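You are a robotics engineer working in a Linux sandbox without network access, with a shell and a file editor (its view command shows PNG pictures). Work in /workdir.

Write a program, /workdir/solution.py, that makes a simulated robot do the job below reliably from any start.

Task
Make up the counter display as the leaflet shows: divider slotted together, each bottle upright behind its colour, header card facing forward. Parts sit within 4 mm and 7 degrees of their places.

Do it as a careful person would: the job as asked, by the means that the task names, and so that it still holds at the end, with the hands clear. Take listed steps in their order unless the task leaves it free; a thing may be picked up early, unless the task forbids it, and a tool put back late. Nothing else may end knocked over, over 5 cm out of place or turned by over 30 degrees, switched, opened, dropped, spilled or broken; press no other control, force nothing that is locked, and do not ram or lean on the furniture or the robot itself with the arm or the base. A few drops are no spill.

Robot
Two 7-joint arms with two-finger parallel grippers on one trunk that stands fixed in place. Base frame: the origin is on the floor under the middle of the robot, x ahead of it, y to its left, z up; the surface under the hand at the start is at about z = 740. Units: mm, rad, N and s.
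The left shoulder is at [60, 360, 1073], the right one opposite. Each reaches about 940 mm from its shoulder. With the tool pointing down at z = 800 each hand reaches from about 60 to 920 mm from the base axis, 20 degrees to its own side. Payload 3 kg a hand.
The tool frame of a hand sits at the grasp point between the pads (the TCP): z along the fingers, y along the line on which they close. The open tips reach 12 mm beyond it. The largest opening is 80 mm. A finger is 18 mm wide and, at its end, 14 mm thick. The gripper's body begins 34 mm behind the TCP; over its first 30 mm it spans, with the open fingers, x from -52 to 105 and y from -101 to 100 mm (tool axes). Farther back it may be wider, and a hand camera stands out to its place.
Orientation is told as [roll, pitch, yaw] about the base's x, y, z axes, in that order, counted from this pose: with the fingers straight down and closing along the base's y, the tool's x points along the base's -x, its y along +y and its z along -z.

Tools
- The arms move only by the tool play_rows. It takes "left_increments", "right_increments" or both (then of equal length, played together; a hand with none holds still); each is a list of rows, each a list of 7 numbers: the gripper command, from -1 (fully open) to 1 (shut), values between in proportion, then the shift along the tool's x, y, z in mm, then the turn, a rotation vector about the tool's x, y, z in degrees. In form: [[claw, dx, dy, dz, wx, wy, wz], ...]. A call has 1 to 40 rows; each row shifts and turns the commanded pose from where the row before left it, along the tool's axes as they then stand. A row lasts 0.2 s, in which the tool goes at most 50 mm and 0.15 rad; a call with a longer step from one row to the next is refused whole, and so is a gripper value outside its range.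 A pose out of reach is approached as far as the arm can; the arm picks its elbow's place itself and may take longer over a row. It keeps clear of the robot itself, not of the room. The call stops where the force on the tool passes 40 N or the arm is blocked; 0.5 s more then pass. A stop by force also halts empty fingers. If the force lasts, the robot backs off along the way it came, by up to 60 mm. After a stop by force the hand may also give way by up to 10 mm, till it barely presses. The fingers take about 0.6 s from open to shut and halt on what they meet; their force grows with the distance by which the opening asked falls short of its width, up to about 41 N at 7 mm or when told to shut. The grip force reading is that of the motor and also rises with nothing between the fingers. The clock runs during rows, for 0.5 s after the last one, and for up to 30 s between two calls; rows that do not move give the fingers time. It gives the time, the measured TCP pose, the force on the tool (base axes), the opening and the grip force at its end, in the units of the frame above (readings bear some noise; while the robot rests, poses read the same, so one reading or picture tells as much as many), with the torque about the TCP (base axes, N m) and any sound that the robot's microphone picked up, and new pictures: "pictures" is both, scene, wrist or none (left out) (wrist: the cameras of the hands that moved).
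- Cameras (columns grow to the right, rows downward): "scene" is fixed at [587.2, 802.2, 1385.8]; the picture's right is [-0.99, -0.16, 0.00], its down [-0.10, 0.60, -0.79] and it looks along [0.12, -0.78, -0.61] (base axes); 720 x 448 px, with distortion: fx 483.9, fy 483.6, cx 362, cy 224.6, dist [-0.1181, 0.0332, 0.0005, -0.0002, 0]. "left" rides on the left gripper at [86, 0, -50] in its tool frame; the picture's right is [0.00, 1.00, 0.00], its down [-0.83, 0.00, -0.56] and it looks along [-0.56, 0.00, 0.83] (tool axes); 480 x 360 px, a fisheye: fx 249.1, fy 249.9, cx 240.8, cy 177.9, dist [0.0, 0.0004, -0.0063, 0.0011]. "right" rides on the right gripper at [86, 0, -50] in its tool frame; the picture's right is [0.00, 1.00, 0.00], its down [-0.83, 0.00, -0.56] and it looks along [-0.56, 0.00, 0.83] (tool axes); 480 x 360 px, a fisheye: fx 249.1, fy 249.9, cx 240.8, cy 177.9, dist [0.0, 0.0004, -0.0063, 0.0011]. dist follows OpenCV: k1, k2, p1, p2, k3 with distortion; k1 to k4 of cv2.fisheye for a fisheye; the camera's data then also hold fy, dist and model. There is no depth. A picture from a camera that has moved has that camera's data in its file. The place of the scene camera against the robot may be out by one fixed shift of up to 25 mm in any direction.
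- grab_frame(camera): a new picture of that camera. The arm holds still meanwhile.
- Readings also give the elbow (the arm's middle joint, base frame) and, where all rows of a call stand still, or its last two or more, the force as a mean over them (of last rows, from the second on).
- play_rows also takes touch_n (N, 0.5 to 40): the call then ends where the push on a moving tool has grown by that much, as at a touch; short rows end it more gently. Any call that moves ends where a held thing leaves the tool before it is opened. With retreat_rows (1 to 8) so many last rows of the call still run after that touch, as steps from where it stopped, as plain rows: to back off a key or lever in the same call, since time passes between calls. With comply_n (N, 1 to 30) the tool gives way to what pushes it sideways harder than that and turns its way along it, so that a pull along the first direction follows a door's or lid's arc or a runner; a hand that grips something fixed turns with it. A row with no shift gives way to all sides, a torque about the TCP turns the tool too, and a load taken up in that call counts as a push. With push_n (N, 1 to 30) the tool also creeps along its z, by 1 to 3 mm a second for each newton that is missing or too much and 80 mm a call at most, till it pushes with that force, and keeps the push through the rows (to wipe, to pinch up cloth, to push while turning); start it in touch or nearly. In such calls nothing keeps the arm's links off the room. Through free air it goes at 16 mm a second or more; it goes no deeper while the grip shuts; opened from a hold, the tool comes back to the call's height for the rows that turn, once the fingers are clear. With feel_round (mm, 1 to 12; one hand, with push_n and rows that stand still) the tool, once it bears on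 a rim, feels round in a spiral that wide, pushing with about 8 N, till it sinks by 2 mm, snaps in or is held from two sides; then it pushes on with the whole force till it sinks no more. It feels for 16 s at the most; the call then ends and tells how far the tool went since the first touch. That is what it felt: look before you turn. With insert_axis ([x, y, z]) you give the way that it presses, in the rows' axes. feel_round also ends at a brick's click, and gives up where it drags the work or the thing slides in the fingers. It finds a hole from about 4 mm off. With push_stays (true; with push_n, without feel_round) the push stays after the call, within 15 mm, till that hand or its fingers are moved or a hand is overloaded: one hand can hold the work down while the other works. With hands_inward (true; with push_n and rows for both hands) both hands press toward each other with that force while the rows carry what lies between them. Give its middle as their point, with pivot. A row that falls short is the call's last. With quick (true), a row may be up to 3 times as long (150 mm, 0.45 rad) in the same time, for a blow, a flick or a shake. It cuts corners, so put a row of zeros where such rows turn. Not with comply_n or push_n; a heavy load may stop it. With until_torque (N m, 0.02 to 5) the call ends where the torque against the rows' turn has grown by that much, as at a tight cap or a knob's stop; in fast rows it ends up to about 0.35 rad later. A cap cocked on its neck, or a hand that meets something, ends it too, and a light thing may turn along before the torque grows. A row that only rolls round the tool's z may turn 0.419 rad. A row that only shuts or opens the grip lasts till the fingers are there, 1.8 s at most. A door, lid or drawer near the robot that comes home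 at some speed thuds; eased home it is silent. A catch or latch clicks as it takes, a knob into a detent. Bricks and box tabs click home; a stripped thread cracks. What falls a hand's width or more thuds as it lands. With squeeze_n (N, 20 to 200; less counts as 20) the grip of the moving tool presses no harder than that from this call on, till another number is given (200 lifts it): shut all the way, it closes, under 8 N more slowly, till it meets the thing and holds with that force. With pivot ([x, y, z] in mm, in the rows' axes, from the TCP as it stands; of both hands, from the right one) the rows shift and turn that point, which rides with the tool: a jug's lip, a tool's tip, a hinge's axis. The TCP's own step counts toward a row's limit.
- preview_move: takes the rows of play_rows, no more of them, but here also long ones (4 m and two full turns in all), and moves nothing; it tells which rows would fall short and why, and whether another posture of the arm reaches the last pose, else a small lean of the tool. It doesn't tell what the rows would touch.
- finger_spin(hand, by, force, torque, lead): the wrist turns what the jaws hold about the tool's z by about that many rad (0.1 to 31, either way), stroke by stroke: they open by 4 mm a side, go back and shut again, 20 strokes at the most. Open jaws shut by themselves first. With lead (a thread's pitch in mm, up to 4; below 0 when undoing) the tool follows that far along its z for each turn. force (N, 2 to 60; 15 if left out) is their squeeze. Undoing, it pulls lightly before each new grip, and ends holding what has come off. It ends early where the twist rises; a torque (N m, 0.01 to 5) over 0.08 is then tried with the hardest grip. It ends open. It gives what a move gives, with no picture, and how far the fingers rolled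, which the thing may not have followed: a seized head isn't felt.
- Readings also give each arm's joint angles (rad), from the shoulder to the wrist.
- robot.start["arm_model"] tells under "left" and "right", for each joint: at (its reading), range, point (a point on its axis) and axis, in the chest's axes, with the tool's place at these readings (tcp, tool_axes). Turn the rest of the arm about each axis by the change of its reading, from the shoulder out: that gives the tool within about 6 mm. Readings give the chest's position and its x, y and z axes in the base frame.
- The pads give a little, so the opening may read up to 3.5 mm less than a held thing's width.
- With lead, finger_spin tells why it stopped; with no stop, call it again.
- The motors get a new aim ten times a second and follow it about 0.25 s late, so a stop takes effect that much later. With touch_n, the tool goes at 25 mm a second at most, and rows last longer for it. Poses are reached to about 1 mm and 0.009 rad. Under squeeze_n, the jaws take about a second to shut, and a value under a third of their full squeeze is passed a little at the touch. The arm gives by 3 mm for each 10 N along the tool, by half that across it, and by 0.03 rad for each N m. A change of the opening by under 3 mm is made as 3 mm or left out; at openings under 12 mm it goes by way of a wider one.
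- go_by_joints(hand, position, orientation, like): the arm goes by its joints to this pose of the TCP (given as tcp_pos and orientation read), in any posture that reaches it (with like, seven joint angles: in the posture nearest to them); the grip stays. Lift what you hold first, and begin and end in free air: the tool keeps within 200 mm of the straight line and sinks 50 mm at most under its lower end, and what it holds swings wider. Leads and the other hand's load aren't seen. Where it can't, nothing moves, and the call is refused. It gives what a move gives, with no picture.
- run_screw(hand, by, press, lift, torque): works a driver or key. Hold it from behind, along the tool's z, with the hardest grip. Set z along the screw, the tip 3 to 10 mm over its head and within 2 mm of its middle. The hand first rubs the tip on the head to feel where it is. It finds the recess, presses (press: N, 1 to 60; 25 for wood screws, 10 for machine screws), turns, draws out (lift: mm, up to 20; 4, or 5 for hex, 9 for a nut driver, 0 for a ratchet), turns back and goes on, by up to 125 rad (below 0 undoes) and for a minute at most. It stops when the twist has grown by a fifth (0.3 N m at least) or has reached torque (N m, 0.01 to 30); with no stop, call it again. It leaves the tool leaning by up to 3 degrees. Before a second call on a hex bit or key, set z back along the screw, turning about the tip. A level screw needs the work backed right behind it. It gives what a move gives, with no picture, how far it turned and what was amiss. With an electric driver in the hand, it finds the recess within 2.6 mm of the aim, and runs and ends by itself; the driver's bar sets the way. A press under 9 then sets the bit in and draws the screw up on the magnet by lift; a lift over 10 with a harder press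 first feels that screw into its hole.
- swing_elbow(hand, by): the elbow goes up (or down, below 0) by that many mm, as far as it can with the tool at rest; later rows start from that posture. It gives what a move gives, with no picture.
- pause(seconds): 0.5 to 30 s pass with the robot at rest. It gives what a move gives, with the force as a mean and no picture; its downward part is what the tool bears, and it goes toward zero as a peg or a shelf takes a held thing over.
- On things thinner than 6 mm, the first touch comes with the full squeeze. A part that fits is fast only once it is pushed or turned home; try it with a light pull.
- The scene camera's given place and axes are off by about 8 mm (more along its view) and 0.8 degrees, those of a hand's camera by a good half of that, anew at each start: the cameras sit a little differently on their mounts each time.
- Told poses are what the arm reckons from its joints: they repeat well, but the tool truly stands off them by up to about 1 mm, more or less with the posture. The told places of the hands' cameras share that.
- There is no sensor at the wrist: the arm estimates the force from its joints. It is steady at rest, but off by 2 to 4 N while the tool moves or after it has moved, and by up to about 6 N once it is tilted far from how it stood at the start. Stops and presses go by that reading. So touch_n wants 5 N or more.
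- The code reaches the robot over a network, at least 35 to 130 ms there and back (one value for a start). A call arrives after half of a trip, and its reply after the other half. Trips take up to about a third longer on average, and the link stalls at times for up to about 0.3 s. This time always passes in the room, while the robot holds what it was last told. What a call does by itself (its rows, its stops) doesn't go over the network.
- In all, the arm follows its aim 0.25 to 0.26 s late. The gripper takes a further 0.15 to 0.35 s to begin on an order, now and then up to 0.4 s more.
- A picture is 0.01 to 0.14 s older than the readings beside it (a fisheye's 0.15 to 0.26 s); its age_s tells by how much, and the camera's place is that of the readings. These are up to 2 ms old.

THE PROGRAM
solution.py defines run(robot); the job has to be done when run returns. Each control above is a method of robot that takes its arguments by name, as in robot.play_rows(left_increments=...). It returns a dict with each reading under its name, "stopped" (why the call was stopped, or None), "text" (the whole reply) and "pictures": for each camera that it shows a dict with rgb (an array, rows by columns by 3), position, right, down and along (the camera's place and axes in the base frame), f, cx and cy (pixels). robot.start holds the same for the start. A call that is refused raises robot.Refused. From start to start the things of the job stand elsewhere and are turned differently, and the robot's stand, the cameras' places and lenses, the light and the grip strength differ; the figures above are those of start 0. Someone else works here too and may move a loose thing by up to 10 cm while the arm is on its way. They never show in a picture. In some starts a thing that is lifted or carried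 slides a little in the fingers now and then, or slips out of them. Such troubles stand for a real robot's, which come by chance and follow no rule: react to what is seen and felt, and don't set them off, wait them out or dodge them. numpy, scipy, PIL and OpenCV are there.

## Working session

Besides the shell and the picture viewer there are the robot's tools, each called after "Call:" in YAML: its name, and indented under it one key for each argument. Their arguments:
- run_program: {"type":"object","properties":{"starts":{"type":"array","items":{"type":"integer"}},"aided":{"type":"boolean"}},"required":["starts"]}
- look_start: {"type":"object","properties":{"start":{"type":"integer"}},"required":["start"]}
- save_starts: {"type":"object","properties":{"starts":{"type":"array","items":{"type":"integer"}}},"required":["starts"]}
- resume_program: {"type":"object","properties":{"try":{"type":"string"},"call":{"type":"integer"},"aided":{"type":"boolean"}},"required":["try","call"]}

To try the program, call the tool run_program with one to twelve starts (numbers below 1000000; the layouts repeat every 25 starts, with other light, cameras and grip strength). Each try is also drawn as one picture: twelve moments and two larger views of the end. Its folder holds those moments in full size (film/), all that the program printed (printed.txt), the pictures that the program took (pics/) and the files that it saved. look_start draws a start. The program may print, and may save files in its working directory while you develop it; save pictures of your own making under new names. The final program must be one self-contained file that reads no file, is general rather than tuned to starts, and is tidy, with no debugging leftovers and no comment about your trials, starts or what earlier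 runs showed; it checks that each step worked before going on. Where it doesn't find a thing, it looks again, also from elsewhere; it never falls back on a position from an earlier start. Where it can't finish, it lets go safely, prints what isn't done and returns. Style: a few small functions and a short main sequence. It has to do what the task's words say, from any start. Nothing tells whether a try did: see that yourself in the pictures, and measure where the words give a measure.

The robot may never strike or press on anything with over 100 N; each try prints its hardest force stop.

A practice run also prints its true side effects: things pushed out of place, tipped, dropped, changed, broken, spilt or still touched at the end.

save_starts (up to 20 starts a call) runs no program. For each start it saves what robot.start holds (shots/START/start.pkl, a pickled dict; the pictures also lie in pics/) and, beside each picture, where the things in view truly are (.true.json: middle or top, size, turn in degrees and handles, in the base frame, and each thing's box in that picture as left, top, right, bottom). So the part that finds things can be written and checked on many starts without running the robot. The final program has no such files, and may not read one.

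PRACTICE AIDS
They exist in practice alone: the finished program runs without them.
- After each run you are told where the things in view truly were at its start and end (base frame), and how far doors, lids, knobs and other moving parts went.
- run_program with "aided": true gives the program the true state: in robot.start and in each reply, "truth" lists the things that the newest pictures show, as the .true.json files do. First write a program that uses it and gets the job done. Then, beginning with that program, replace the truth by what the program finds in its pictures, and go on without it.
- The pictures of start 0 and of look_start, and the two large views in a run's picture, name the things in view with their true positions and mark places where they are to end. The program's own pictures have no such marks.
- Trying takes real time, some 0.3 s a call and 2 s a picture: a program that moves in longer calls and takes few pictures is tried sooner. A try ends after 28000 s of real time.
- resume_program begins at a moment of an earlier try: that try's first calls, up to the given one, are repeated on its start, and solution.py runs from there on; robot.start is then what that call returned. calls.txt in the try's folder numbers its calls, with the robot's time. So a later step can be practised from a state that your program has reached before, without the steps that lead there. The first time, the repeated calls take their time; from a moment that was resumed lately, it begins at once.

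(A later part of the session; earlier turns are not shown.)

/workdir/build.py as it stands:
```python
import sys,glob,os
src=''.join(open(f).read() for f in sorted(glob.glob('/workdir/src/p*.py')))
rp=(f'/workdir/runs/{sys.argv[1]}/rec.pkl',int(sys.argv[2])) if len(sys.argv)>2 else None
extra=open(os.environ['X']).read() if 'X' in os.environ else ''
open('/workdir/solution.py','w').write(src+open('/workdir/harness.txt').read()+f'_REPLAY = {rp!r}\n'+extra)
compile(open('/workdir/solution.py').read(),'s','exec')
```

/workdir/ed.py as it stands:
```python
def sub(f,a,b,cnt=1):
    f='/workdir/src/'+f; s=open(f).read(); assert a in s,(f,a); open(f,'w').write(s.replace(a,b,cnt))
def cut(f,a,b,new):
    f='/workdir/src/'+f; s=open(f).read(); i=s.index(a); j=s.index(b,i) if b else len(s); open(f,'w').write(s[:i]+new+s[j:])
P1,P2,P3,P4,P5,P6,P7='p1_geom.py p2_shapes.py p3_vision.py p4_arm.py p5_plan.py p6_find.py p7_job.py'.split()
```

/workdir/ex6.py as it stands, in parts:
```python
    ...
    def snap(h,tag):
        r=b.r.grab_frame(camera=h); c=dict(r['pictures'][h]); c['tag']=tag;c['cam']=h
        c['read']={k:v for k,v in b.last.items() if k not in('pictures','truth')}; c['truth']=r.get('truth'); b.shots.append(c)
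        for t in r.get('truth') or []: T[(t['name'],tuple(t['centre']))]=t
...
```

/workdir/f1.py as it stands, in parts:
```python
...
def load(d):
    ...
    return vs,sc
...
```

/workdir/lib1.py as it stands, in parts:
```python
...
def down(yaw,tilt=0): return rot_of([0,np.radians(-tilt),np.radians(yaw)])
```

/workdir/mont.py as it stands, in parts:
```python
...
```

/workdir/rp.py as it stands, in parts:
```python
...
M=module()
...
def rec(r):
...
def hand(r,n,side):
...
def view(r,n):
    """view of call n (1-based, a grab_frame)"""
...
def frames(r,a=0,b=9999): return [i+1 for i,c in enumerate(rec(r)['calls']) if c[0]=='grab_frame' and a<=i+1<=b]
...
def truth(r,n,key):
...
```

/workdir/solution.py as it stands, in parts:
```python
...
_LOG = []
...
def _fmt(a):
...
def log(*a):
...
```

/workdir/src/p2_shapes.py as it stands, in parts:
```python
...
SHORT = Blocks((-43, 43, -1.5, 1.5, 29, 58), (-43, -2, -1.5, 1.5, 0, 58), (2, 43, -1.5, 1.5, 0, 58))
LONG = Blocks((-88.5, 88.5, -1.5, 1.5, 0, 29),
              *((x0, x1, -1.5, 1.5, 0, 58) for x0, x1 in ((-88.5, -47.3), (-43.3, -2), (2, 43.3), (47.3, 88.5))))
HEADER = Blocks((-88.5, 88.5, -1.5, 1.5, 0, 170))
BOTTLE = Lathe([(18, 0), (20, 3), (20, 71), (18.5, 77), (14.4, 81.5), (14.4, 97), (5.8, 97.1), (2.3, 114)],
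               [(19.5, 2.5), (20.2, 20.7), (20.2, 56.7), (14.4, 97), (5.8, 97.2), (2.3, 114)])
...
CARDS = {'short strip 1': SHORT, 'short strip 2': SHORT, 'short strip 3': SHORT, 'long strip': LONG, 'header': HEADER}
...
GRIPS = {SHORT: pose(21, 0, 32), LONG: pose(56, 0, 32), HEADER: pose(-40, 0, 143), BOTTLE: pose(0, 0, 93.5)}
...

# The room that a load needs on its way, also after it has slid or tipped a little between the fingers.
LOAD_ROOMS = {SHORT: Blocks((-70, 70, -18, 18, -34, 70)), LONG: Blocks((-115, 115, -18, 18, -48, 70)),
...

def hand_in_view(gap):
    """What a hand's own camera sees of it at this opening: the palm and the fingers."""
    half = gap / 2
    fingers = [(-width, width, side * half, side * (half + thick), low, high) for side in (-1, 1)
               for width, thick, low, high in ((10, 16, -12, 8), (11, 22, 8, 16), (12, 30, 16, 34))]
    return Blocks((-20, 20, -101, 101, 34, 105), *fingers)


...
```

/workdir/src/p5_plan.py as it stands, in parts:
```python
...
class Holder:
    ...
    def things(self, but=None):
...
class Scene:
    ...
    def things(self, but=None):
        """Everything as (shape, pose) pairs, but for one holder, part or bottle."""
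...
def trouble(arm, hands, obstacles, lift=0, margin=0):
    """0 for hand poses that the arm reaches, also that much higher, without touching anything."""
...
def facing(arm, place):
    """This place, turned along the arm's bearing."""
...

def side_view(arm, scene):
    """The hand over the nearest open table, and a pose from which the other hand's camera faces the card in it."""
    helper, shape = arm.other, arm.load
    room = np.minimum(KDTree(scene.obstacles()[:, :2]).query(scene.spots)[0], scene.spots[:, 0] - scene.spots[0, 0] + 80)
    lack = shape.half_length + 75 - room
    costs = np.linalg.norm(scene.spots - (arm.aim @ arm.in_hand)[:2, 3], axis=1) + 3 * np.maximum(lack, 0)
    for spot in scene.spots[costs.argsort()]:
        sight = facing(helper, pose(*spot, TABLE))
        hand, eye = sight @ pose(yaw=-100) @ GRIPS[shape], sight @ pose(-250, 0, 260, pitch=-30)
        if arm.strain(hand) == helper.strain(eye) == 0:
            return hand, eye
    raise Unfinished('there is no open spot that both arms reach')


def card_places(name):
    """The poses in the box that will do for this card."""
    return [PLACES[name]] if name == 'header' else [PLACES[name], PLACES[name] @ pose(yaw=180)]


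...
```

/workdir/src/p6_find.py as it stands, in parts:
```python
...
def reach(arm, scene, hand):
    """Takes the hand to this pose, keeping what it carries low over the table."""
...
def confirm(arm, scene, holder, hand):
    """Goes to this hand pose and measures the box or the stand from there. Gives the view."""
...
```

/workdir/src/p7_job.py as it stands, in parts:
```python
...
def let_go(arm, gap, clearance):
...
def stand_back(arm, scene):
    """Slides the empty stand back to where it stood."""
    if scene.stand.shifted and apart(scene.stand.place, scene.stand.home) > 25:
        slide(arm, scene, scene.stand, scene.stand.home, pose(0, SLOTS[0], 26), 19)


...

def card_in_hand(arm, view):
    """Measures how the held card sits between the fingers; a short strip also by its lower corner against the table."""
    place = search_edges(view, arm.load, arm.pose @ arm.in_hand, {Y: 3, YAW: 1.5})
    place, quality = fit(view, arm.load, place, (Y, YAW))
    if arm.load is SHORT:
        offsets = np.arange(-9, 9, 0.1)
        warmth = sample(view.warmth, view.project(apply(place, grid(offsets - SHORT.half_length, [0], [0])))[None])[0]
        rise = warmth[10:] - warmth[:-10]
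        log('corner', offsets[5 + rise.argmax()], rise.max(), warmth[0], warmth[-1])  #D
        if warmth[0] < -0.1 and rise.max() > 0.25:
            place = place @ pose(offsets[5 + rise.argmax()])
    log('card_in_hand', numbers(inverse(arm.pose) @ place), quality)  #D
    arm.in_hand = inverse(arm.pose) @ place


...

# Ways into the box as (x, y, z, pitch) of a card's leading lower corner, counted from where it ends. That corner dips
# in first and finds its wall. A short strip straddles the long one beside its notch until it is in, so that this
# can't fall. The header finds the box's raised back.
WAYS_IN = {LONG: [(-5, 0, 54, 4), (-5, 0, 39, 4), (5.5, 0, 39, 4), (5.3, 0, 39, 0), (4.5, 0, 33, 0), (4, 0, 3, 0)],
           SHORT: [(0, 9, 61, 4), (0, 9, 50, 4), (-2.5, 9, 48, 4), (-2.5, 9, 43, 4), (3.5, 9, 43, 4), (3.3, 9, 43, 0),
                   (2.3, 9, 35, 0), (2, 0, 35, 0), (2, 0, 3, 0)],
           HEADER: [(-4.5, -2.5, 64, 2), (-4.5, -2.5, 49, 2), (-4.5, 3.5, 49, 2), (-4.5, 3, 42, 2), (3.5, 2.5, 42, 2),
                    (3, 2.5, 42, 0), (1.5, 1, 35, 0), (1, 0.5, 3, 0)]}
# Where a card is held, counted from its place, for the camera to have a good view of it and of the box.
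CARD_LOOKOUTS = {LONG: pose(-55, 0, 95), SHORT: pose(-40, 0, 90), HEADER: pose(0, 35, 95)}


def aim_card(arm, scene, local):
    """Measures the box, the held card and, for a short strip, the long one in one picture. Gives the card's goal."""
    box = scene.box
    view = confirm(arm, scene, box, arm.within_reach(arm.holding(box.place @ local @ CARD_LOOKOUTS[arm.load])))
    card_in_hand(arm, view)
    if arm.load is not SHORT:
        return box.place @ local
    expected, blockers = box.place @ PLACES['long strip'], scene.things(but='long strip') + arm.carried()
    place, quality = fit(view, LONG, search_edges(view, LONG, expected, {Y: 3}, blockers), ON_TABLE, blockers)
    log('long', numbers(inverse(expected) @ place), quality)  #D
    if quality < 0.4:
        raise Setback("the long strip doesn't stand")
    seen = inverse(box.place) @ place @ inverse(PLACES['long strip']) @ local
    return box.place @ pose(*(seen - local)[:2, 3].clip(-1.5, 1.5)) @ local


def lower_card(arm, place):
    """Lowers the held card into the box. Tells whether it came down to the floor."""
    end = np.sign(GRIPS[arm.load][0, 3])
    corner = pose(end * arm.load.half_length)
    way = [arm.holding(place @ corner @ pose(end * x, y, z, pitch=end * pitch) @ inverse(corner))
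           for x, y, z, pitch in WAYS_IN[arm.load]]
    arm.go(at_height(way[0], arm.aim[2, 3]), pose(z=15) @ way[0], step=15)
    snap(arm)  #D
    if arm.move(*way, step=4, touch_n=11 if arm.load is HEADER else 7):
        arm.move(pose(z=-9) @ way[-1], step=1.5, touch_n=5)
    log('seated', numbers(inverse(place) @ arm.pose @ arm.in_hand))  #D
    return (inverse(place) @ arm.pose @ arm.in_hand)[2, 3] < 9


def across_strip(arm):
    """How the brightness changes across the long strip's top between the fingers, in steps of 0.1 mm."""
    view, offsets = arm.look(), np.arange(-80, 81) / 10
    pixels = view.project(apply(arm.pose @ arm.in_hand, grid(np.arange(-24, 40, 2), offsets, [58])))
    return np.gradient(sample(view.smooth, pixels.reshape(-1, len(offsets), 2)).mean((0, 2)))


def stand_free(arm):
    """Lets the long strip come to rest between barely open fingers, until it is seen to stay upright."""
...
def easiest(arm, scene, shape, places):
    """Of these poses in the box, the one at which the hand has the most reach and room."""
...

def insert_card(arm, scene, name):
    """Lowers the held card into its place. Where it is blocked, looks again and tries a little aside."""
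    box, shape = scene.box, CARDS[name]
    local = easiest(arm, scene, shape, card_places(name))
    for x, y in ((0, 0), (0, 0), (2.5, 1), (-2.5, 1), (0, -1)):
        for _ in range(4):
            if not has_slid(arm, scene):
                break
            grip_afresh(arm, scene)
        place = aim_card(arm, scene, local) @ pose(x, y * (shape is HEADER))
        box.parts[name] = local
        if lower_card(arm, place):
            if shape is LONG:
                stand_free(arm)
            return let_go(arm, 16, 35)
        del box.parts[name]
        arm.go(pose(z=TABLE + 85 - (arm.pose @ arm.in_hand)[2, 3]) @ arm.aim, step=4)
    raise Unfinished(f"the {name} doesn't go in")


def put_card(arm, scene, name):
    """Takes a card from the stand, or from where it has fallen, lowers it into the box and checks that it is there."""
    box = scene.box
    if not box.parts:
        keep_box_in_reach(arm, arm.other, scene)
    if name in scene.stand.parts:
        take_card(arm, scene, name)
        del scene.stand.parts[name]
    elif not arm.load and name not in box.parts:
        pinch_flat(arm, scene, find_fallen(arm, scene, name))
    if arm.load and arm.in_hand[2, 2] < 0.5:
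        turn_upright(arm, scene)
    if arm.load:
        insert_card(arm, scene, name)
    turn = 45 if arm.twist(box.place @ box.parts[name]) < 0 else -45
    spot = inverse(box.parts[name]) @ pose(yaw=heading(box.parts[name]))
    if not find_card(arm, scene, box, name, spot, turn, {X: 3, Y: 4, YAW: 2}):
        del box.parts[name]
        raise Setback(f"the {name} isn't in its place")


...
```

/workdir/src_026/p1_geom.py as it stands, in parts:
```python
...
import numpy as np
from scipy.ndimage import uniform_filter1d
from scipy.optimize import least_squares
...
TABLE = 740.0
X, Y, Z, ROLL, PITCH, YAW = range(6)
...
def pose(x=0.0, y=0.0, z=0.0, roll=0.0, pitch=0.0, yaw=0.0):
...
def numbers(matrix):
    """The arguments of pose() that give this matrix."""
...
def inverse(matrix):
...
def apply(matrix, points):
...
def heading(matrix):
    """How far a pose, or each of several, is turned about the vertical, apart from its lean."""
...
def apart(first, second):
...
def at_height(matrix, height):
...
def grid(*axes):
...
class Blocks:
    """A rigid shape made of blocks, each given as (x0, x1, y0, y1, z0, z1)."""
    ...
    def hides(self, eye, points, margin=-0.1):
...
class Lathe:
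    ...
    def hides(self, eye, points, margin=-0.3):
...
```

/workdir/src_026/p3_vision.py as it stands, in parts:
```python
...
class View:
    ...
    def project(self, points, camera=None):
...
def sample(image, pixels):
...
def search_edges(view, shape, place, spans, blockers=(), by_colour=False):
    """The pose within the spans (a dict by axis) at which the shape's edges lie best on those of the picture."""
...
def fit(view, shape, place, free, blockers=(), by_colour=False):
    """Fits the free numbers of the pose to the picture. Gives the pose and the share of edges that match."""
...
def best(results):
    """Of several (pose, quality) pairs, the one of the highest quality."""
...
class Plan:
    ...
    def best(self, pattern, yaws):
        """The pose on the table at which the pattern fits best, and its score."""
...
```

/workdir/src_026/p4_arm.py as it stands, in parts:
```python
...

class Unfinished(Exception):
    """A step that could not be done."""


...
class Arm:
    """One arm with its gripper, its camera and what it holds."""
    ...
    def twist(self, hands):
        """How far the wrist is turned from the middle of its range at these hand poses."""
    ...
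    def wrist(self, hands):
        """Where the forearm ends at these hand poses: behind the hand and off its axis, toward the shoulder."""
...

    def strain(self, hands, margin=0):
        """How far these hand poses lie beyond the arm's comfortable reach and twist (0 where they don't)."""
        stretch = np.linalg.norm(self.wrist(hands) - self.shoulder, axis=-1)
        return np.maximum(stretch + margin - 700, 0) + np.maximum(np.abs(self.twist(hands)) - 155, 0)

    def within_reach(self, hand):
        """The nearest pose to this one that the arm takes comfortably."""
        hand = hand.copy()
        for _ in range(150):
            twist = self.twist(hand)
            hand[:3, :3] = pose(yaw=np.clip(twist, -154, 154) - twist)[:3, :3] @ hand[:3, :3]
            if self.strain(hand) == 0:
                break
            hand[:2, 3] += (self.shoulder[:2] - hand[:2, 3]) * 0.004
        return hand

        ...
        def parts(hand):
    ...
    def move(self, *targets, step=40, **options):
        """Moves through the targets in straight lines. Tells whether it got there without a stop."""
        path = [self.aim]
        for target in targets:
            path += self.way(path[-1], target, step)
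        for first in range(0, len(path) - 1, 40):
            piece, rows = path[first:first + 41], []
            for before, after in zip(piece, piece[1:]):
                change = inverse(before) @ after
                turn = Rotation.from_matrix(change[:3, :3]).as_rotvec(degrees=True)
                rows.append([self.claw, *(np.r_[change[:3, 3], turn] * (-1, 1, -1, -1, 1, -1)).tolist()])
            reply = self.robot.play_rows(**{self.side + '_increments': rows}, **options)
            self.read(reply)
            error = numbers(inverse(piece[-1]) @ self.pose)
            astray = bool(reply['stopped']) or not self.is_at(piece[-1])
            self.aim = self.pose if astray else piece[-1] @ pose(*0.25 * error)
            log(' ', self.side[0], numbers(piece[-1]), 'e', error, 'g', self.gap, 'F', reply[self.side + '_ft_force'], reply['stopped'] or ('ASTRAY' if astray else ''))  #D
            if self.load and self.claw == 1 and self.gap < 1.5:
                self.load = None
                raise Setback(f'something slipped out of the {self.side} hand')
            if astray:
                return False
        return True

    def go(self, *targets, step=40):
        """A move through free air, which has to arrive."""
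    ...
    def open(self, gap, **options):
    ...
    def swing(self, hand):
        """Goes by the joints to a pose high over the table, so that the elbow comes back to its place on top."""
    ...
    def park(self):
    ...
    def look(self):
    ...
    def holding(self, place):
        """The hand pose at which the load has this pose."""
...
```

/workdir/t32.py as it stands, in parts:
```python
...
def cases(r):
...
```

View /workdir/v/a.png

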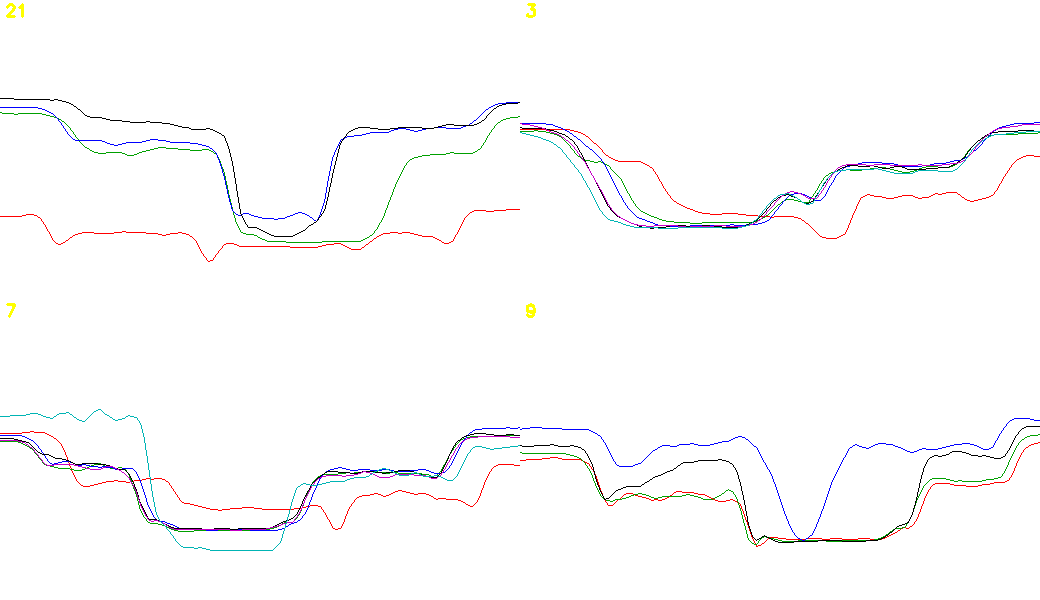

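```bash
cd /workdir && cat > t37.py <<'E'
from rp import *
from t32 import cases
import time
def borders(v,shape,in_hand,zs=np.arange(-14,6.1,1),full=False):
    ys=np.arange(-15,15.1,0.2)
    pts=apply(v.hand,grid([-10],ys,[-7,-6,-5]))
    col=sample(v.smooth,v.project(pts).reshape(len(ys),-1,2)).mean(1)
    con=np.r_[0,0,np.linalg.norm(col[4:]-col[:-4],axis=1)/(np.linalg.norm(col[2:-2],axis=1)+40),0,0]
    out=[]
    for z in zs:
        row=[]
        for y in np.arange(-2.4,2.5,0.15):
            loc=inverse(v.hand@pose(0,y,z)@in_hand)
            hid=np.flatnonzero(shape.hides(apply(loc,v.camera[:3,3]),apply(loc,pts[1::3]),0))
            row.append((con[hid[[0,-1]]].min() if len(hid) else 0,y))
        out.append(max(row))
    return out
if __name__=='__main__':
  for r,extra in (('031_start21',[(227,SHORT),(223,SHORT)]),('031_start3',[]),('031_start7',[]),('031_start9',[(209,LONG),(185,LONG)])):
    for n,shape in list(cases(r))[:7]+extra:
        f=frames(r,0,n)[-1]; v=view(r,f); t=time.time()
        o=borders(v,shape,inverse(GRIPS[shape]),np.arange(-16,7,2))
        print(r[4:],f,{LONG:'L',SHORT:'S',HEADER:'H'}[shape],' '.join('%3d'%(100*a) for a,_ in o),'y %.1f'%max(o)[1])
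E
python t37.py
```

```text
start21 131 L   1   1   1   4   5  11  22  32  40  45  45   3 y 0.4
start21 188 S   2   1   1   1   2   4   5   9  11  40  49  39 y 2.2
start21 227 S  57  57  47  41  16  10   8   6   6   6   6  55 y -0.3
start21 223 S  43  40  32  23   8   7   5   3   7  40  57  57 y 2.1
start3 145 L   3   7  11  16  21  26  30  37  41  41  41  41 y -1.1
start3 191 S   3   5   5   5   5  12  20  30  37  44  43  36 y 0.4
start3 204 S   2   2   7   9  13  13  13  12  21  30  39  46 y -0.3
start3 217 S   1   1   1   4  15  15  15  14  18  27  40  45 y 0.1
start3 230 S   2   2   1  11  13  15  15  15  16  24  36  43 y 0.1
start3 243 S   5   3   2   1  12  16  16  14  16  27  35  44 y 0.4
start3 263 S   4   4   7   7   7  10  15  23  33  38  45  40 y -0.0
start7 131 L   1   0   1   2   2   7  10  34  51  46  46   2 y -0.8
start7 177 S   1   1   1   1   1   3   9  22  34  45  30   3 y 1.0
start7 212 S   1   1   1   1   1   2   9  21  36  43  22   3 y 0.6
start7 247 S   1   2   2   2   2   4  10  24  39  44  23   2 y 1.0
start7 260 S   2   1   1   1   1   1   9  19  40  41  14   3 y 0.9
start7 568 H   4   4   9  11  20  32  34  34  34  34  34  34 y 0.7
start9 183 L   2   1   2   2   3  24  79  47  54  26  15  14 y 2.2
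start9 207 L   1   2   2   2   2   6  65  48  49   6  10  16 y 2.4
start9 209 L   1   1   1   1   2   2   2   4   4   6   6   5 y 1.0
start9 185 L   3   4   3   4   3   7  51  46  46  27  10  16 y 2.4
```

```bash
cd /workdir && cat > t38.py <<'E'
from rp import *
from t32 import cases
from numpy.lib.stride_tricks import sliding_window_view
def band(v):
    ys=np.arange(-13,13.1,0.2)
    pts=apply(v.hand,grid([-10],ys,[-7,-6,-5]))
    red=sample(v.smooth,v.project(pts).reshape(len(ys),-1,2)).mean(1)[:,0]
    pad=np.percentile(red,20); 
    for n in range(60,3,-1):
        w=sliding_window_view(red,n)
        ok=w.min(1)>np.maximum(1.25*pad,0.85*w.max(1))
        if ok.any(): return n*0.2,float(pad),float(w[ok].mean())
    return 0,pad,0
if __name__=='__main__':
  for r,extra in (('031_start21',[(227,SHORT),(223,SHORT)]),('031_start3',[]),('031_start7',[]),('031_start9',[(209,LONG),(185,LONG)])):
    for n,shape in list(cases(r))[:7]+extra:
        f=frames(r,0,n)[-1]; v=view(r,f)
        print(r[4:],f,{LONG:'L',SHORT:'S',HEADER:'H'}[shape],M._fmt(band(v)))
E
python t38.py
```

```text
start21 131 L (5.80 36.69 121.70)
start21 188 S (6.80 38.52 110.30)
start21 227 S (4.20 57.17 75.31)
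start21 223 S (3.40 67.21 223.51)
start3 145 L (6.40 40.92 191.88)
start3 191 S (7.20 77.56 184.29)
start3 204 S (7.00 68.30 155.17)
start3 217 S (7.20 66.80 146.41)
start3 230 S (7.20 73.50 163.39)
start3 243 S (7.40 66.25 147.41)
start3 263 S (7.00 64.31 154.42)
start7 131 L (6.40 37.95 186.84)
start7 177 S (6.60 73.12 177.09)
start7 212 S (6.60 69.04 170.40)
start7 247 S (6.60 68.65 177.91)
start7 260 S (6.60 69.67 164.90)
start7 568 H (5.80 28.01 45.27)
start9 183 L (6.80 52.68 192.64)
start9 207 L (6.60 56.02 205.04)
start9 209 L (4.00 86.06 248.34)
start9 185 L (6.60 59.30 204.85)
```

```bash
cd /workdir && cp -r src src_031 && cat ed.py && grep -h -B1 'slipped out' runs/025*/log.txt | grep -o ' g [0-9.-]* ' | sort | uniq -c; cat xs.txt; cat xd.txt; cat state.py
```

```text
def sub(f,a,b,cnt=1):
    f='/workdir/src/'+f; s=open(f).read(); assert a in s,(f,a); open(f,'w').write(s.replace(a,b,cnt))
def cut(f,a,b,new):
    f='/workdir/src/'+f; s=open(f).read(); i=s.index(a); j=s.index(b,i) if b else len(s); open(f,'w').write(s[:i]+new+s[j:])
P1,P2,P3,P4,P5,P6,P7='p1_geom.py p2_shapes.py p3_vision.py p4_arm.py p5_plan.py p6_find.py p7_job.py'.split()
      4  g 0.00 
def _restore(robot, f):
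    d = _pickle.load(open('/workdir/' + f, 'rb'))
    robot.start = {**d['start'], 'pictures': {}}
    left, right, scene = Arm(robot, 'left'), Arm(robot, 'right'), Scene()
    left.other, right.other = right, left
    for a, s in zip((left, right), d['arms']): a.__dict__.update(s); a.load = eval(s['load'])
    for h, s in zip((scene.box, scene.stand), d['holders']): h.__dict__.update(s)
    scene.__dict__.update(d['scene']); scene.bottles = [Bottle(*b) for b in d['bottles']]
    return left, right, scene
def _finish(robot, left, right, scene, main):
    attempt(robot, main)
    for arm in sorted((left, right), key=lambda arm: arm.load is None):
        attempt(robot, clear_away, arm, scene)
    attempt(robot, persist, stand_back, left, scene)
    attempt(robot, persist, bottles_back, right, scene)
    for arm in (left, right):
        attempt(robot, arm.park)
    report(scene)
def _rest(left, right, scene):
    for name in ('long strip', 'short strip 1', 'short strip 2', 'short strip 3'):
        if name not in scene.box.parts: persist(put_card, left, scene, name)
    for row in range(len(ROWS)):
        if any((row, c) not in scene.box.parts for c in range(4)): fill_row(right, scene, row)
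    persist(put_card, left, scene, 'header')
# forced drops (practice only)
import random as _random
_ARMS = {}; _DROP = {'left': None, 'right': None}; _DONE = set(); _WANT = lambda key: True; _KEY = [None]
_ArmInit = Arm.__init__
def _init(self, robot, side):
    _ArmInit(self, robot, side); _ARMS[side] = self
    _random.seed(int(abs(robot.start['left_tcp_pos'][0]) * 10 + robot.start['pictures']['left']['rgb'].sum() % 9973) + _SEED)
Arm.__init__ = _init
_SEED = 0
def _keyed(f):
    def g(arm, scene, key):
        _KEY[0] = key
        try: return f(arm, scene, key)
        finally: _KEY[0] = None; _DROP[arm.side] = None
    return g
put_card, put_bottle = _keyed(put_card), _keyed(put_bottle)
_getattr = _Recorder.__getattr__
def _dropping(self, name):
    call = _getattr(self, name)
    if name != 'play_rows': return call
    def play(**kw):
        side = 'left' if 'left_increments' in kw else 'right'; arm = _ARMS.get(side); rows = kw[side + '_increments']
        if arm and arm.load and arm.claw == 1 and _KEY[0] is not None and _KEY[0] not in _DONE:
            _DONE.add(_KEY[0])
            if _WANT(_KEY[0]): _DROP[side] = _random.uniform(1, 5.5) - 0.5
        if _DROP[side] is None or not arm.load or arm.claw != 1: return call(**kw)
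        k = int(_DROP[side] / 0.2)
        if k >= len(rows):
            _DROP[side] -= len(rows) * 0.2 + 0.5
            return call(**kw)
        _DROP[side] = None; k = max(k, 0); wide = 1 - (arm.gap + 14) / 40
        rows = rows[:k] + [[wide, *row[1:]] for row in rows[k:k + 3]] + [[wide] + [0] * 6] * 2
        call(**{**kw, side + '_increments': rows[:40]})
        reply = call(**{side + '_increments': [[wide, 0, 0, -40, 0, 0, 0]] * 2 + [[1] + [0] * 6]})
        log('FORCED', _KEY[0], reply[side + '_tcp_pos'])
        return {**reply, 'stopped': 'the held thing left the tool (forced)'}
    return play
_Recorder.__getattr__ = _dropping
"""python state.py run n -> st_<run>_<n>.pkl : the program's state after n calls, as plain data"""
from rp import *
r,n=sys.argv[1],int(sys.argv[2])
m=module(open(rundir(r)+'/solution.py').read()); old=rec(r); got={}
f=m.make_up_display
def g(l,rr,sc): got['s']=l,rr,sc; f(l,rr,sc)
m.make_up_display=g; m._REC=m._Recorder(None,old,n)
m.attempt=lambda robot,step,*a:step(*a)
try: m._run(m._REC)
except m._End: pass
l,rr,o=got['s']; names={m.SHORT:'SHORT',m.LONG:'LONG',m.HEADER:'HEADER',m.BOTTLE:'BOTTLE',None:'None'}
d=dict(arms=[dict(mount=a.mount,claw=a.claw,load=names[a.load],in_hand=a.in_hand,aim=a.aim,pose=a.pose,gap=a.gap) for a in (l,rr)],
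 holders=[{k:getattr(h,k) for k in('place','home','settled','parts','shifted')} for h in(o.box,o.stand)],
 bottles=[(b.colour,b.place) for b in o.bottles],scene={k:getattr(o,k) for k in('labels','spots','fixtures','homes','handled','misses')},
 start={k:v for k,v in old['start'].items() if k!='pictures'})
pickle.dump(d,open(f'st_{r}_{n}.pkl','wb')); print(list(o.box.parts),[b.colour for b in o.bottles])
```

```bash
cd /workdir && python - <<'E'
from ed import *
sub(P1,'from scipy.ndimage import uniform_filter1d','from scipy.ndimage import maximum_filter1d, minimum_filter1d, uniform_filter1d')
cut(P2,'# The room that a load needs on its way','def hand_in_view','''# The room that a load needs on its way, also if it slides between the fingers and a card swings down.
LOAD_ROOMS = {SHORT: Blocks((-75, 75, -18, 18, -62, 70)), LONG: Blocks((-115, 125, -18, 18, -136, 70)),
              HEADER: Blocks((-175, 130, -18, 18, -69, 180)), BOTTLE: Blocks((-44, 44, -34, 34, -20, 120))}


''')
cut(P4,'    def strain(','    def within_reach','''    def bend(self, hands):
        """How far the hand points inward of the forearm at these poses, with the elbow on top."""
        x, y, z = np.moveaxis(self.wrist(hands) - self.shoulder, -1, 0)
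        level, direct = np.hypot(x, y), np.sqrt(x * x + y * y + z * z)
        at_wrist = np.arccos(np.minimum((direct ** 2 + FOREARM ** 2 - UPPER_ARM ** 2) / (2 * direct * FOREARM), 1))
        lean = np.arctan2(-(hands[..., 0, 2] * x + hands[..., 1, 2] * y) / level, hands[..., 2, 2])
        return 78 + np.degrees(np.arctan2(z, level) - at_wrist - lean)

    def strain(self, hands, margin=0):
        """How far these hand poses lie beyond the arm's comfortable reach, twist and bend (0 where they don't)."""
        stretch = np.linalg.norm(self.wrist(hands) - self.shoulder, axis=-1)
        excesses = stretch + margin - 700, np.abs(self.twist(hands)) - 155, -28 - self.bend(hands)
        return np.maximum(excesses, 0).sum(0)

''')
sub(P4,'class Unfinished(Exception):','UPPER_ARM, FOREARM = 327, 393\n\n\nclass Unfinished(Exception):')
sub(P4,'''            if self.strain(hand) == 0:
                break''','''            if np.linalg.norm(self.wrist(hand) - self.shoulder) <= 700:
                break''')
sub(P4,'self.gap < 1.5','self.gap < 0.8')
cut(P5,'def side_view','def card_places','''def open_spot(arm, scene):
    """A pose for the held card on the nearest open table, and one from which the other hand's camera faces it there."""
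    helper, shape, obstacles = arm.other, arm.load, scene.obstacles()
    lane = np.array([pose(x, 0, 32) for x in (-shape.half_length, 0, shape.half_length)])
    room = np.minimum(KDTree(obstacles[:, :2]).query(scene.spots)[0], scene.spots[:, 0] - scene.spots[0, 0] + 80)
    lack = shape.half_length + 60 - room
    costs = np.linalg.norm(scene.spots - (arm.aim @ arm.in_hand)[:2, 3], axis=1) + 6 * np.maximum(lack, 0)
    for spot in scene.spots[costs.argsort()]:
        sight = facing(helper, pose(*spot, TABLE))
        place, eye = sight @ pose(yaw=-100), sight @ pose(-250, 0, 260, pitch=-30)
        if helper.strain(eye) == 0 and trouble(arm, place @ lane, obstacles, 210).max() == 0:
            return place, eye
    raise Unfinished('there is no open spot that both arms reach')


''')
cut(P7,'def card_in_hand','# Ways into the box','''def is_held_deep(arm, view):
    """Whether the held strip's top edge, which passes close by the camera, shows at full width against the dark pads."""
    points = apply(arm.pose, grid([-10], np.arange(-13, 13.1, 0.2), [-9, -5, -1]))
    red = uniform_filter1d(sample(view.smooth, view.project(points).reshape(-1, 3, 2))[..., 0], 3, axis=0)
    darkest, brightest = (extreme(red, 25, axis=0, mode='constant') for extreme in (minimum_filter1d, maximum_filter1d))
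    return (darkest > np.maximum(1.25 * np.percentile(red, 20, axis=0), 0.85 * brightest)).any()


def finds_corner(arm, view):
    """Measures the held card by its lower corner against the table. Tells whether that is about where it should be."""
    along, across = np.arange(-9, 9, 0.1), np.arange(-5, 5.1, 0.1)
    points = apply(arm.pose @ arm.in_hand, grid(along - arm.load.half_length, across, [0]))
    warmth = sample(view.warmth, view.project(points).reshape(len(along), -1, 2))
    ridge = warmth.max(1)
    rise = ridge[20:] - ridge[:-20]
    if ridge[0] > -0.1 or rise.max() < 0.35:
        log('no corner', ridge[0], rise.max())  #D
        return False
    inside = warmth[rise.argmax() + 20]
    x, y = along[rise.argmax() + 10], across[inside > (inside.max() + ridge[0]) / 2].mean()
    log('corner', x, y, rise.max(), ridge[0])  #D
    arm.in_hand = arm.in_hand @ pose(x, y)
    return True


def seen_from_side(arm, scene, eye):
    """How the held card sits between the fingers, as the other hand's camera shows it from this pose."""
    helper, shape = arm.other, arm.load
    helper.swing(eye)
    view = helper.look()
    helper.park()
    view.blockers += [(hand_in_view(arm.gap), arm.pose), *scene.things()]
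    guesses = (search_edges(view, shape, arm.pose @ pose(pitch=pitch) @ inverse(GRIPS[shape]), {X: 24, Z: 24, PITCH: 4})
               for pitch in np.arange(-12, 91, 6) * -np.sign(GRIPS[shape][0, 3]))
    place, quality = best(fit(view, shape, guess, (X, Z, PITCH)) for guess in guesses)
    usual = fit(view, shape, search_edges(view, shape, arm.pose @ arm.in_hand, {X: 8, Z: 4, PITCH: 2}), (X, Z, PITCH))
    log('from side', numbers(inverse(arm.pose) @ place @ GRIPS[shape])[[0, 2, 4]], quality, 'near', numbers(inverse(arm.pose) @ usual[0] @ GRIPS[shape])[[0, 2, 4]], usual[1])  #D
    return inverse(arm.pose) @ (usual[0] if usual[1] > quality - 0.08 or quality < 0.4 else place)


def roll_level(arm, place):
    """Sets a card that has slid on its lowest corner and rolls it level about that, so that it turns between the fingers.

    Tells whether it then stands at this pose on the table.
    """
    tilt, gripped = np.degrees(np.arctan2(arm.in_hand[0, 2], arm.in_hand[2, 2])), inverse(arm.in_hand)[:3, 3]
    corner = pose(np.sign(tilt) * arm.load.half_length)
    tilted = (place @ corner @ pose(angle / 4, pitch=angle) @ inverse(corner) for angle in np.linspace(tilt, 0, 9))
    way = [pose(*apply(card, gripped), yaw=heading(place)) for card in tilted]
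    arm.go(at_height(way[0], arm.aim[2, 3]), pose(z=12) @ way[0], step=25)
    arm.move(*way, step=5, touch_n=16)
    snap(arm.other)  #D
    return apart(arm.pose, way[-1]) < 5 and not arm.move(pose(z=-9) @ way[-1], step=2, touch_n=9)


def grip_afresh(arm, scene):
    """Looks at the held card from the side. If it has slid, stands it between barely open fingers and grips it anew.

    Tells whether that was needed.
    """
    (place, eye), grip = open_spot(arm, scene), GRIPS[arm.load]
    for count in range(5):
        reach(arm, scene, at_height(place @ grip, TABLE + 240))
        arm.in_hand = seen_from_side(arm, scene, eye)
        x, _, z, _, pitch, _ = numbers(arm.in_hand @ grip)
        if abs(x) < 7 and abs(z) < 4 and abs(pitch) < 2.5:
            arm.in_hand = pose(x) @ inverse(grip)
            return count > 0
        if roll_level(arm, place):
            arm.open(8)
            arm.move(place @ grip, step=4, touch_n=8)
            arm.open(0)
            arm.in_hand = inverse(arm.pose) @ place
    raise Unfinished("a card doesn't stay straight between the fingers")


''')
sub(P7,"CARD_LOOKOUTS = {LONG: pose(-55, 0, 95), SHORT: pose(-40, 0, 90), HEADER: pose(0, 35, 95)}","CARD_LOOKOUTS = {LONG: pose(-55, 0, 196), SHORT: pose(-55, 0, 126), HEADER: pose(0, 35, 125)}")
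cut(P7,'def aim_card','    expected, blockers = box.place','''def aim_card(arm, scene, view, local):
    """The pose at which the held card is to stand. For a short strip, that follows the long one as the view shows it."""
    box = scene.box
    if arm.load is not SHORT:
        return box.place @ local
''')
cut(P7,'def lower_card','def across_strip','''def lower_card(arm, place):
    """Lowers the held card into the box, with a halt at each bend of its way. Tells whether it came down to the floor."""
    end = np.sign(GRIPS[arm.load][0, 3])
    corner = pose(end * arm.load.half_length)
    way = [arm.holding(place @ corner @ pose(end * x, y, z, pitch=end * pitch) @ inverse(corner))
           for x, y, z, pitch in WAYS_IN[arm.load]]
    arm.go(at_height(way[0], arm.aim[2, 3]), step=15)
    if arm.move(pose(z=10) @ way[0], step=15, touch_n=7):
        snap(arm)  #D
        if arm.move(*np.repeat(way, 3, 0)[2:-2], step=5, touch_n=11 if arm.load is HEADER else 7):
            arm.move(pose(z=-9) @ way[-1], step=1.5, touch_n=5)
    log('seated', numbers(inverse(place) @ arm.pose @ arm.in_hand))  #D
    return (inverse(place) @ arm.pose @ arm.in_hand)[2, 3] < 9


''')
cut(P7,'def insert_card','def put_card','''def insert_card(arm, scene, name):
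    """Lowers the held card into its place. If it has slid or is blocked, it is gripped afresh for another try."""
    box, shape, is_wary = scene.box, CARDS[name], True
    local = easiest(arm, scene, shape, card_places(name))
    for aside in (0, 0, 0, 1, -1, 0, 1, -1):
        view = confirm(arm, scene, box, arm.within_reach(arm.holding(box.place @ local @ CARD_LOOKOUTS[shape])))
        has_corner = shape is not LONG and finds_corner(arm, view)
        looks_right = has_corner if shape is HEADER else is_held_deep(arm, view)
        log('looks right', looks_right)  #D
        if looks_right or not is_wary:
            place = aim_card(arm, scene, view, local) @ pose(aside, aside * (shape is HEADER))
            box.parts[name] = local
            if lower_card(arm, place):
                if shape is LONG:
                    stand_free(arm)
                return let_go(arm, 16, 35)
            del box.parts[name]
            arm.rise(arm.aim[2, 3] + 65, step=4)
        is_wary = grip_afresh(arm, scene) or looks_right
    raise Unfinished(f"the {name} doesn't go in")


''')
sub(P7,'(3.5, 9, 43, 4), (3.3, 9, 43, 0),\n                   (2.3, 9, 35, 0)','(3.5, 9, 43, 4), (3.5, 9, 43, 0),\n                   (3.2, 9, 35, 0)')
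sub(P7,'(5.5, 0, 39, 4), (5.3, 0, 39, 0), (4.5, 0, 33, 0)','(5.5, 0, 39, 4), (5.5, 0, 39, 0), (4.5, 0, 33, 0)')
sub(P7,'if scene.stand.shifted and apart(','if scene.stand.shifted and not scene.stand.parts and apart(')
E
python build.py && python - <<'E'
from rp import *
class R: start=rec('031_start21')['start']
a=Arm(R,'left')
for n in (229,234,235,236):
    H,_=hand('031_start21',n,'left'); print(a.bend(H),np.degrees(rec('031_start21')['calls'][n-1][2]['left_joint angles'][5]))
print(a.bend(np.array([H,H])),a.strain(np.array([H,H])),a.strain(H))
from t32 import cases
class A: pass
for r,extra in (('031_start21',[(227,SHORT),(223,SHORT)]),('031_start3',[]),('031_start7',[]),('031_start9',[(209,LONG),(185,LONG)])):
    for n,shape in list(cases(r))[:7]+extra:
        f=frames(r,0,n)[-1]; v=view(r,f); a=A(); a.pose=v.hand; a.load=shape; a.in_hand=inverse(GRIPS[shape]); M._LOG.clear()
        print(r[4:],f,{LONG:'L',SHORT:'S',HEADER:'H'}[shape],is_held_deep(a,v),shape is not LONG and finds_corner(a,v),M._LOG)
E
```

```text
64.37597265746248 64.28586461367837
-33.068040872698816 -33.11696055856158
-32.79370258763075 -32.77318588148309
-32.7949009671337 -32.77318588148309
[-32.79 -32.79] [4.79 4.79] 4.7949009671336995
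start21 131 L True False []
start21 188 S True True ['0 corner -1.20 -1.25 1.01 -0.44']
start21 227 S True False ['0 no corner 0.99 0.15']
start21 223 S False True ['0 corner 5.00 -1.00 1.08 -0.57']
start3 145 L True False []
start3 191 S True True ['0 corner -0.80 0.80 1.08 -0.63']
start3 204 S True True ['0 corner -1.70 0.45 1.06 -0.61']
start3 217 S True True ['0 corner -1.60 0.90 1.08 -0.63']
start3 230 S True True ['0 corner -1.80 0.70 1.09 -0.65']
start3 243 S True True ['0 corner -2.10 0.95 1.09 -0.63']
start3 263 S True True ['0 corner 0.50 0.50 1.07 -0.63']
start7 131 L True False []
start7 177 S True True ['0 corner -0.40 1.15 1.01 -0.46']
start7 212 S True True ['0 corner -0.80 0.75 1.00 -0.51']
start7 247 S True True ['0 corner -1.80 1.10 1.02 -0.51']
start7 260 S True True ['0 corner -2.00 0.95 1.01 -0.51']
start7 568 H True True ['0 corner -3.60 0.60 0.79 -0.51']
start9 183 L True False []
start9 207 L True False []
start9 209 L False False []
start9 185 L True False []
```

```bash
cd /workdir && python - <<'E'
from ed import *
cut(P7,'def is_held_deep','def finds_corner','''def is_held_deep(arm, view):
    """Whether the held strip's top edge, which passes close by the camera, shows at full width against the dark pads."""
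    pixels = view.project(apply(arm.pose, grid([-10], np.arange(-13, 13.1, 0.2), [-9, -5, -1]))).reshape(-1, 3, 2)
    red = uniform_filter1d(sample(view.smooth, pixels)[..., 0] * (sample(view.warmth, pixels) > 0.2), 3, axis=0)
    darkest, brightest = (extreme(red, 25, axis=0, mode='constant') for extreme in (minimum_filter1d, maximum_filter1d))
    pads = np.percentile(sample(view.smooth, pixels)[..., 0], 20, axis=0)
    return (darkest > np.maximum(1.5 * pads, 0.85 * brightest)).any()


''')
E
cat > xc.txt <<'E'
# cards only
def fill_row(arm, scene, row): pass
E
X=xc.txt python build.py && python - <<'E'
from rp import *
from t32 import cases
class A: pass
for r,extra in (('031_start21',[(227,SHORT),(223,SHORT)]),('031_start3',[]),('031_start7',[]),('031_start9',[(209,LONG),(185,LONG)])):
    o=[]
    for n,shape in list(cases(r))[:7]+extra:
        f=frames(r,0,n)[-1]; v=view(r,f); a=A(); a.pose=v.hand; a.load=shape; a.in_hand=inverse(GRIPS[shape]); M._LOG.clear()
        o.append((f,int(is_held_deep(a,v))))
    print(r,o)
v=view('031_start7',568); print(truth('031_start7',568,'header'),apply(v.hand@inverse(GRIPS[HEADER]),(0,0,85)),heading(v.hand))
E
```

```text
031_start21 [(131, 1), (188, 1), (227, 0), (223, 0)]
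031_start3 [(145, 1), (191, 1), (204, 1), (217, 1), (230, 1), (243, 1), (263, 1)]
031_start7 [(131, 1), (177, 1), (212, 1), (247, 1), (260, 1), (568, 1)]
031_start9 [(183, 1), (207, 1), (209, 0), (185, 1)]
[('header card', [583.0, 25.0, 925.0], 137.0, 0)] [581.09  26.84 925.12] 137.50987083139756
```

Call:
run_program:
  starts: [9,21,3,10]
  aided: true

```text
start 9: the program ran to its end; ended at 546 s after 329 calls; force stops 0; side effects: none; picture: runs/034_start9/film.png
truly, at the start (base frame, mm): counter box middle [760.0, 134.0, 771.0], turned 174.0 degrees; long divider strip middle [875.0, 406.0, 777.0], turned -120.0 degrees; short divider strip middle [732.0, 490.0, 777.0], turned -120.0 degrees; short divider strip middle [780.0, 462.0, 777.0], turned -120.0 degrees; short divider strip middle [827.0, 434.0, 777.0], turned -120.0 degrees; header card middle [921.0, 379.0, 833.0], turned -120.0 degrees; blue display bottle middle [633.0, 16.0, 797.0], turned -139.0 degrees; white display bottle middle [637.0, -173.0, 797.0], turned -44.0 degrees; pink display bottle middle [646.0, -308.0, 797.0], turned -82.0 degrees; orange display bottle middle [665.0, -83.0, 797.0], turned -128.0 degrees; blue display bottle middle [725.0, -249.0, 797.0], turned -94.0 degrees; white display bottle middle [804.0, -37.0, 797.0], turned -72.0 degrees; orange display bottle middle [824.0, -164.0, 797.0], turned -142.0 degrees; pink display bottle middle [938.0, -160.0, 797.0], turned -90.0 degrees; purple display bottle middle [725.0, -182.0, 797.0], turned -67.0 degrees; strip stand middle [827.0, 434.0, 752.0], turned -120.0 degrees
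truly, at the end (base frame, mm): counter box middle [640.0, 49.0, 771.0], turned -98.0 degrees; long divider strip middle [637.0, 49.0, 773.0], turned -98.0 degrees; short divider strip middle [637.0, 50.0, 773.0], turned 172.0 degrees; short divider strip middle [643.0, 94.0, 773.0], turned -6.0 degrees; short divider strip middle [631.0, 4.0, 773.0], turned 173.0 degrees; header card middle [686.0, 42.0, 829.0], turned -98.0 degrees; blue display bottle middle [738.0, -120.0, 797.0], turned -153.0 degrees; white display bottle middle [637.0, -173.0, 797.0], turned -44.0 degrees; pink display bottle middle [646.0, -308.0, 797.0], turned -82.0 degrees; orange display bottle middle [665.0, -83.0, 797.0], turned -128.0 degrees; blue display bottle middle [725.0, -249.0, 797.0], turned -94.0 degrees; white display bottle middle [804.0, -37.0, 797.0], turned -72.0 degrees; orange display bottle middle [824.0, -164.0, 797.0], turned -142.0 degrees; pink display bottle middle [938.0, -160.0, 797.0], turned -90.0 degrees
Not in the display: 8 of the bottles.

start 21: the program ran to its end; ended at 449 s after 290 calls; force stops 0; side effects: none; picture: runs/034_start21/film.png
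truly, at the start (base frame, mm): counter box middle [608.0, 54.0, 771.0], turned 175.0 degrees; long divider strip middle [769.0, 326.0, 777.0], turned -105.0 degrees; short divider strip middle [610.0, 368.0, 777.0], turned -105.0 degrees; short divider strip middle [663.0, 354.0, 777.0], turned -105.0 degrees; short divider strip middle [716.0, 340.0, 777.0], turned -105.0 degrees; header card middle [821.0, 312.0, 833.0], turned -105.0 degrees; blue display bottle middle [629.0, -108.0, 797.0], turned -100.0 degrees; white display bottle middle [493.0, -184.0, 797.0], turned -81.0 degrees; pink display bottle middle [550.0, -408.0, 797.0], turned -25.0 degrees; orange display bottle middle [727.0, -63.0, 797.0], turned 91.0 degrees; blue display bottle middle [650.0, -414.0, 797.0], turned -113.0 degrees; white display bottle middle [670.0, -183.0, 797.0], turned -56.0 degrees; orange display bottle middle [819.0, -257.0, 797.0], turned -130.0 degrees; pink display bottle middle [702.0, -327.0, 797.0], turned 105.0 degrees; purple display bottle middle [625.0, -282.0, 797.0], turned -67.0 degrees; strip stand middle [716.0, 340.0, 752.0], turned -105.0 degrees
truly, at the end (base frame, mm): counter box middle [604.0, 45.0, 771.0], turned 175.0 degrees; long divider strip middle [605.0, 49.0, 773.0], turned 175.0 degrees; short divider strip middle [605.0, 49.0, 773.0], turned -95.0 degrees; short divider strip middle [650.0, 45.0, 773.0], turned -94.0 degrees; short divider strip middle [560.0, 53.0, 773.0], turned -96.0 degrees; header card middle [600.0, 0.0, 829.0], turned 175.0 degrees; blue display bottle middle [629.0, -108.0, 797.0], turned -100.0 degrees; white display bottle middle [493.0, -184.0, 797.0], turned -81.0 degrees; pink display bottle middle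 [550.0, -408.0, 797.0], turned -25.0 degrees; orange display bottle middle [727.0, -63.0, 797.0], turned 91.0 degrees; blue display bottle middle [650.0, -414.0, 797.0], turned -113.0 degrees; white display bottle middle [670.0, -183.0, 797.0], turned -56.0 degrees; orange display bottle middle [819.0, -257.0, 797.0], turned -130.0 degrees; pink display bottle middle [702.0, -327.0, 797.0], turned 105.0 degrees; purple display bottle middle [625.0, -282.0, 797.0], turned -67.0 degrees
Not in the display: 8 of the bottles.

start 3: the program ran to its end; ended at 553 s after 379 calls; force stops 0; side effects: none; picture: runs/034_start3/film.png
truly, at the start (base frame, mm): counter box middle [620.0, 122.0, 771.0], turned 101.0 degrees; long divider strip middle [747.0, 333.0, 777.0], turned -87.0 degrees; short divider strip middle [582.0, 324.0, 777.0], turned -87.0 degrees; short divider strip middle [637.0, 327.0, 777.0], turned -87.0 degrees; short divider strip middle [692.0, 330.0, 777.0], turned -87.0 degrees; header card middle [800.0, 336.0, 833.0], turned -87.0 degrees; blue display bottle middle [496.0, -132.0, 797.0], turned -148.0 degrees; white display bottle middle [488.0, -215.0, 797.0], turned -98.0 degrees; pink display bottle middle [509.0, -339.0, 797.0], turned -86.0 degrees; orange display bottle middle [639.0, -82.0, 797.0], turned -100.0 degrees; blue display bottle middle [575.0, -327.0, 797.0], turned -89.0 degrees; white display bottle middle [720.0, -70.0, 797.0], turned -100.0 degrees; orange display bottle middle [715.0, -258.0, 797.0], turned -112.0 degrees; pink display bottle middle [774.0, -321.0, 797.0], turned -95.0 degrees; purple display bottle middle [575.0, -232.0, 797.0], turned -67.0 degrees; strip stand middle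 [692.0, 330.0, 752.0], turned -87.0 degrees
truly, at the end (base frame, mm): counter box middle [607.0, 111.0, 771.0], turned 131.0 degrees; long divider strip middle [609.0, 114.0, 773.0], turned -50.0 degrees; short divider strip middle [609.0, 114.0, 773.0], turned -140.0 degrees; short divider strip middle [638.0, 79.0, 773.0], turned -138.0 degrees; short divider strip middle [580.0, 148.0, 773.0], turned -141.0 degrees; header card middle [697.0, 501.0, 741.0], turned -87.0 degrees; blue display bottle middle [496.0, -132.0, 797.0], turned -148.0 degrees; white display bottle middle [488.0, -215.0, 797.0], turned -98.0 degrees; pink display bottle middle [509.0, -339.0, 797.0], turned -86.0 degrees; orange display bottle middle [639.0, -82.0, 797.0], turned -100.0 degrees; blue display bottle middle [575.0, -327.0, 797.0], turned -89.0 degrees; white display bottle middle [720.0, -70.0, 797.0], turned -100.0 degrees; orange display bottle middle [715.0, -258.0, 797.0], turned -112.0 degrees; pink display bottle middle [774.0, -321.0, 797.0], turned -95.0 degrees; purple display bottle middle [575.0, -232.0, 797.0], turned -67.0 degrees
Stopped: the header was dropped and does not lie where it can be picked up.
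Not in the display: the header, 8 of the bottles.

start 10: the program ran to its end; ended at 453 s after 290 calls; force stops 0; side effects: none; picture: runs/034_start10/film.png
truly, at the start (base frame, mm): counter box middle [651.0, 32.0, 771.0], turned -119.0 degrees; long divider strip middle [771.0, 247.0, 777.0], turned -112.0 degrees; short divider strip middle [618.0, 309.0, 777.0], turned -112.0 degrees; short divider strip middle [669.0, 288.0, 777.0], turned -112.0 degrees; short divider strip middle [720.0, 268.0, 777.0], turned -112.0 degrees; header card middle [821.0, 228.0, 833.0], turned -112.0 degrees; blue display bottle middle [678.0, -131.0, 797.0], turned -83.0 degrees; white display bottle middle [582.0, -272.0, 797.0], turned -104.0 degrees; pink display bottle middle [550.0, -392.0, 797.0], turned -108.0 degrees; orange display bottle middle [601.0, -204.0, 797.0], turned -75.0 degrees; blue display bottle middle [655.0, -401.0, 797.0], turned -72.0 degrees; white display bottle middle [877.0, -82.0, 797.0], turned -87.0 degrees; orange display bottle middle [837.0, -189.0, 797.0], turned -130.0 degrees; pink display bottle middle [743.0, -256.0, 797.0], turned -99.0 degrees; purple display bottle middle [675.0, -282.0, 797.0], turned -67.0 degrees; strip stand middle [720.0, 268.0, 752.0], turned -112.0 degrees
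truly, at the end (base frame, mm): counter box middle [657.0, 25.0, 771.0], turned -119.0 degrees; long divider strip middle [654.0, 27.0, 773.0], turned -119.0 degrees; short divider strip middle [654.0, 26.0, 773.0], turned -29.0 degrees; short divider strip middle [676.0, 66.0, 773.0], turned -28.0 degrees; short divider strip middle [632.0, -13.0, 773.0], turned -30.0 degrees; header card middle [698.0, 1.0, 829.0], turned -119.0 degrees; blue display bottle middle [678.0, -131.0, 797.0], turned -83.0 degrees; white display bottle middle [582.0, -272.0, 797.0], turned -104.0 degrees; pink display bottle middle [550.0, -392.0, 797.0], turned -108.0 degrees; orange display bottle middle [601.0, -204.0, 797.0], turned -75.0 degrees; blue display bottle middle [655.0, -401.0, 797.0], turned -72.0 degrees; white display bottle middle [877.0, -82.0, 797.0], turned -87.0 degrees; orange display bottle middle [837.0, -189.0, 797.0], turned -130.0 degrees; pink display bottle middle [743.0, -256.0, 797.0], turned -99.0 degrees; purple display bottle middle [675.0, -282.0, 797.0], turned -67.0 degrees
Not in the display: 8 of the bottles.
```

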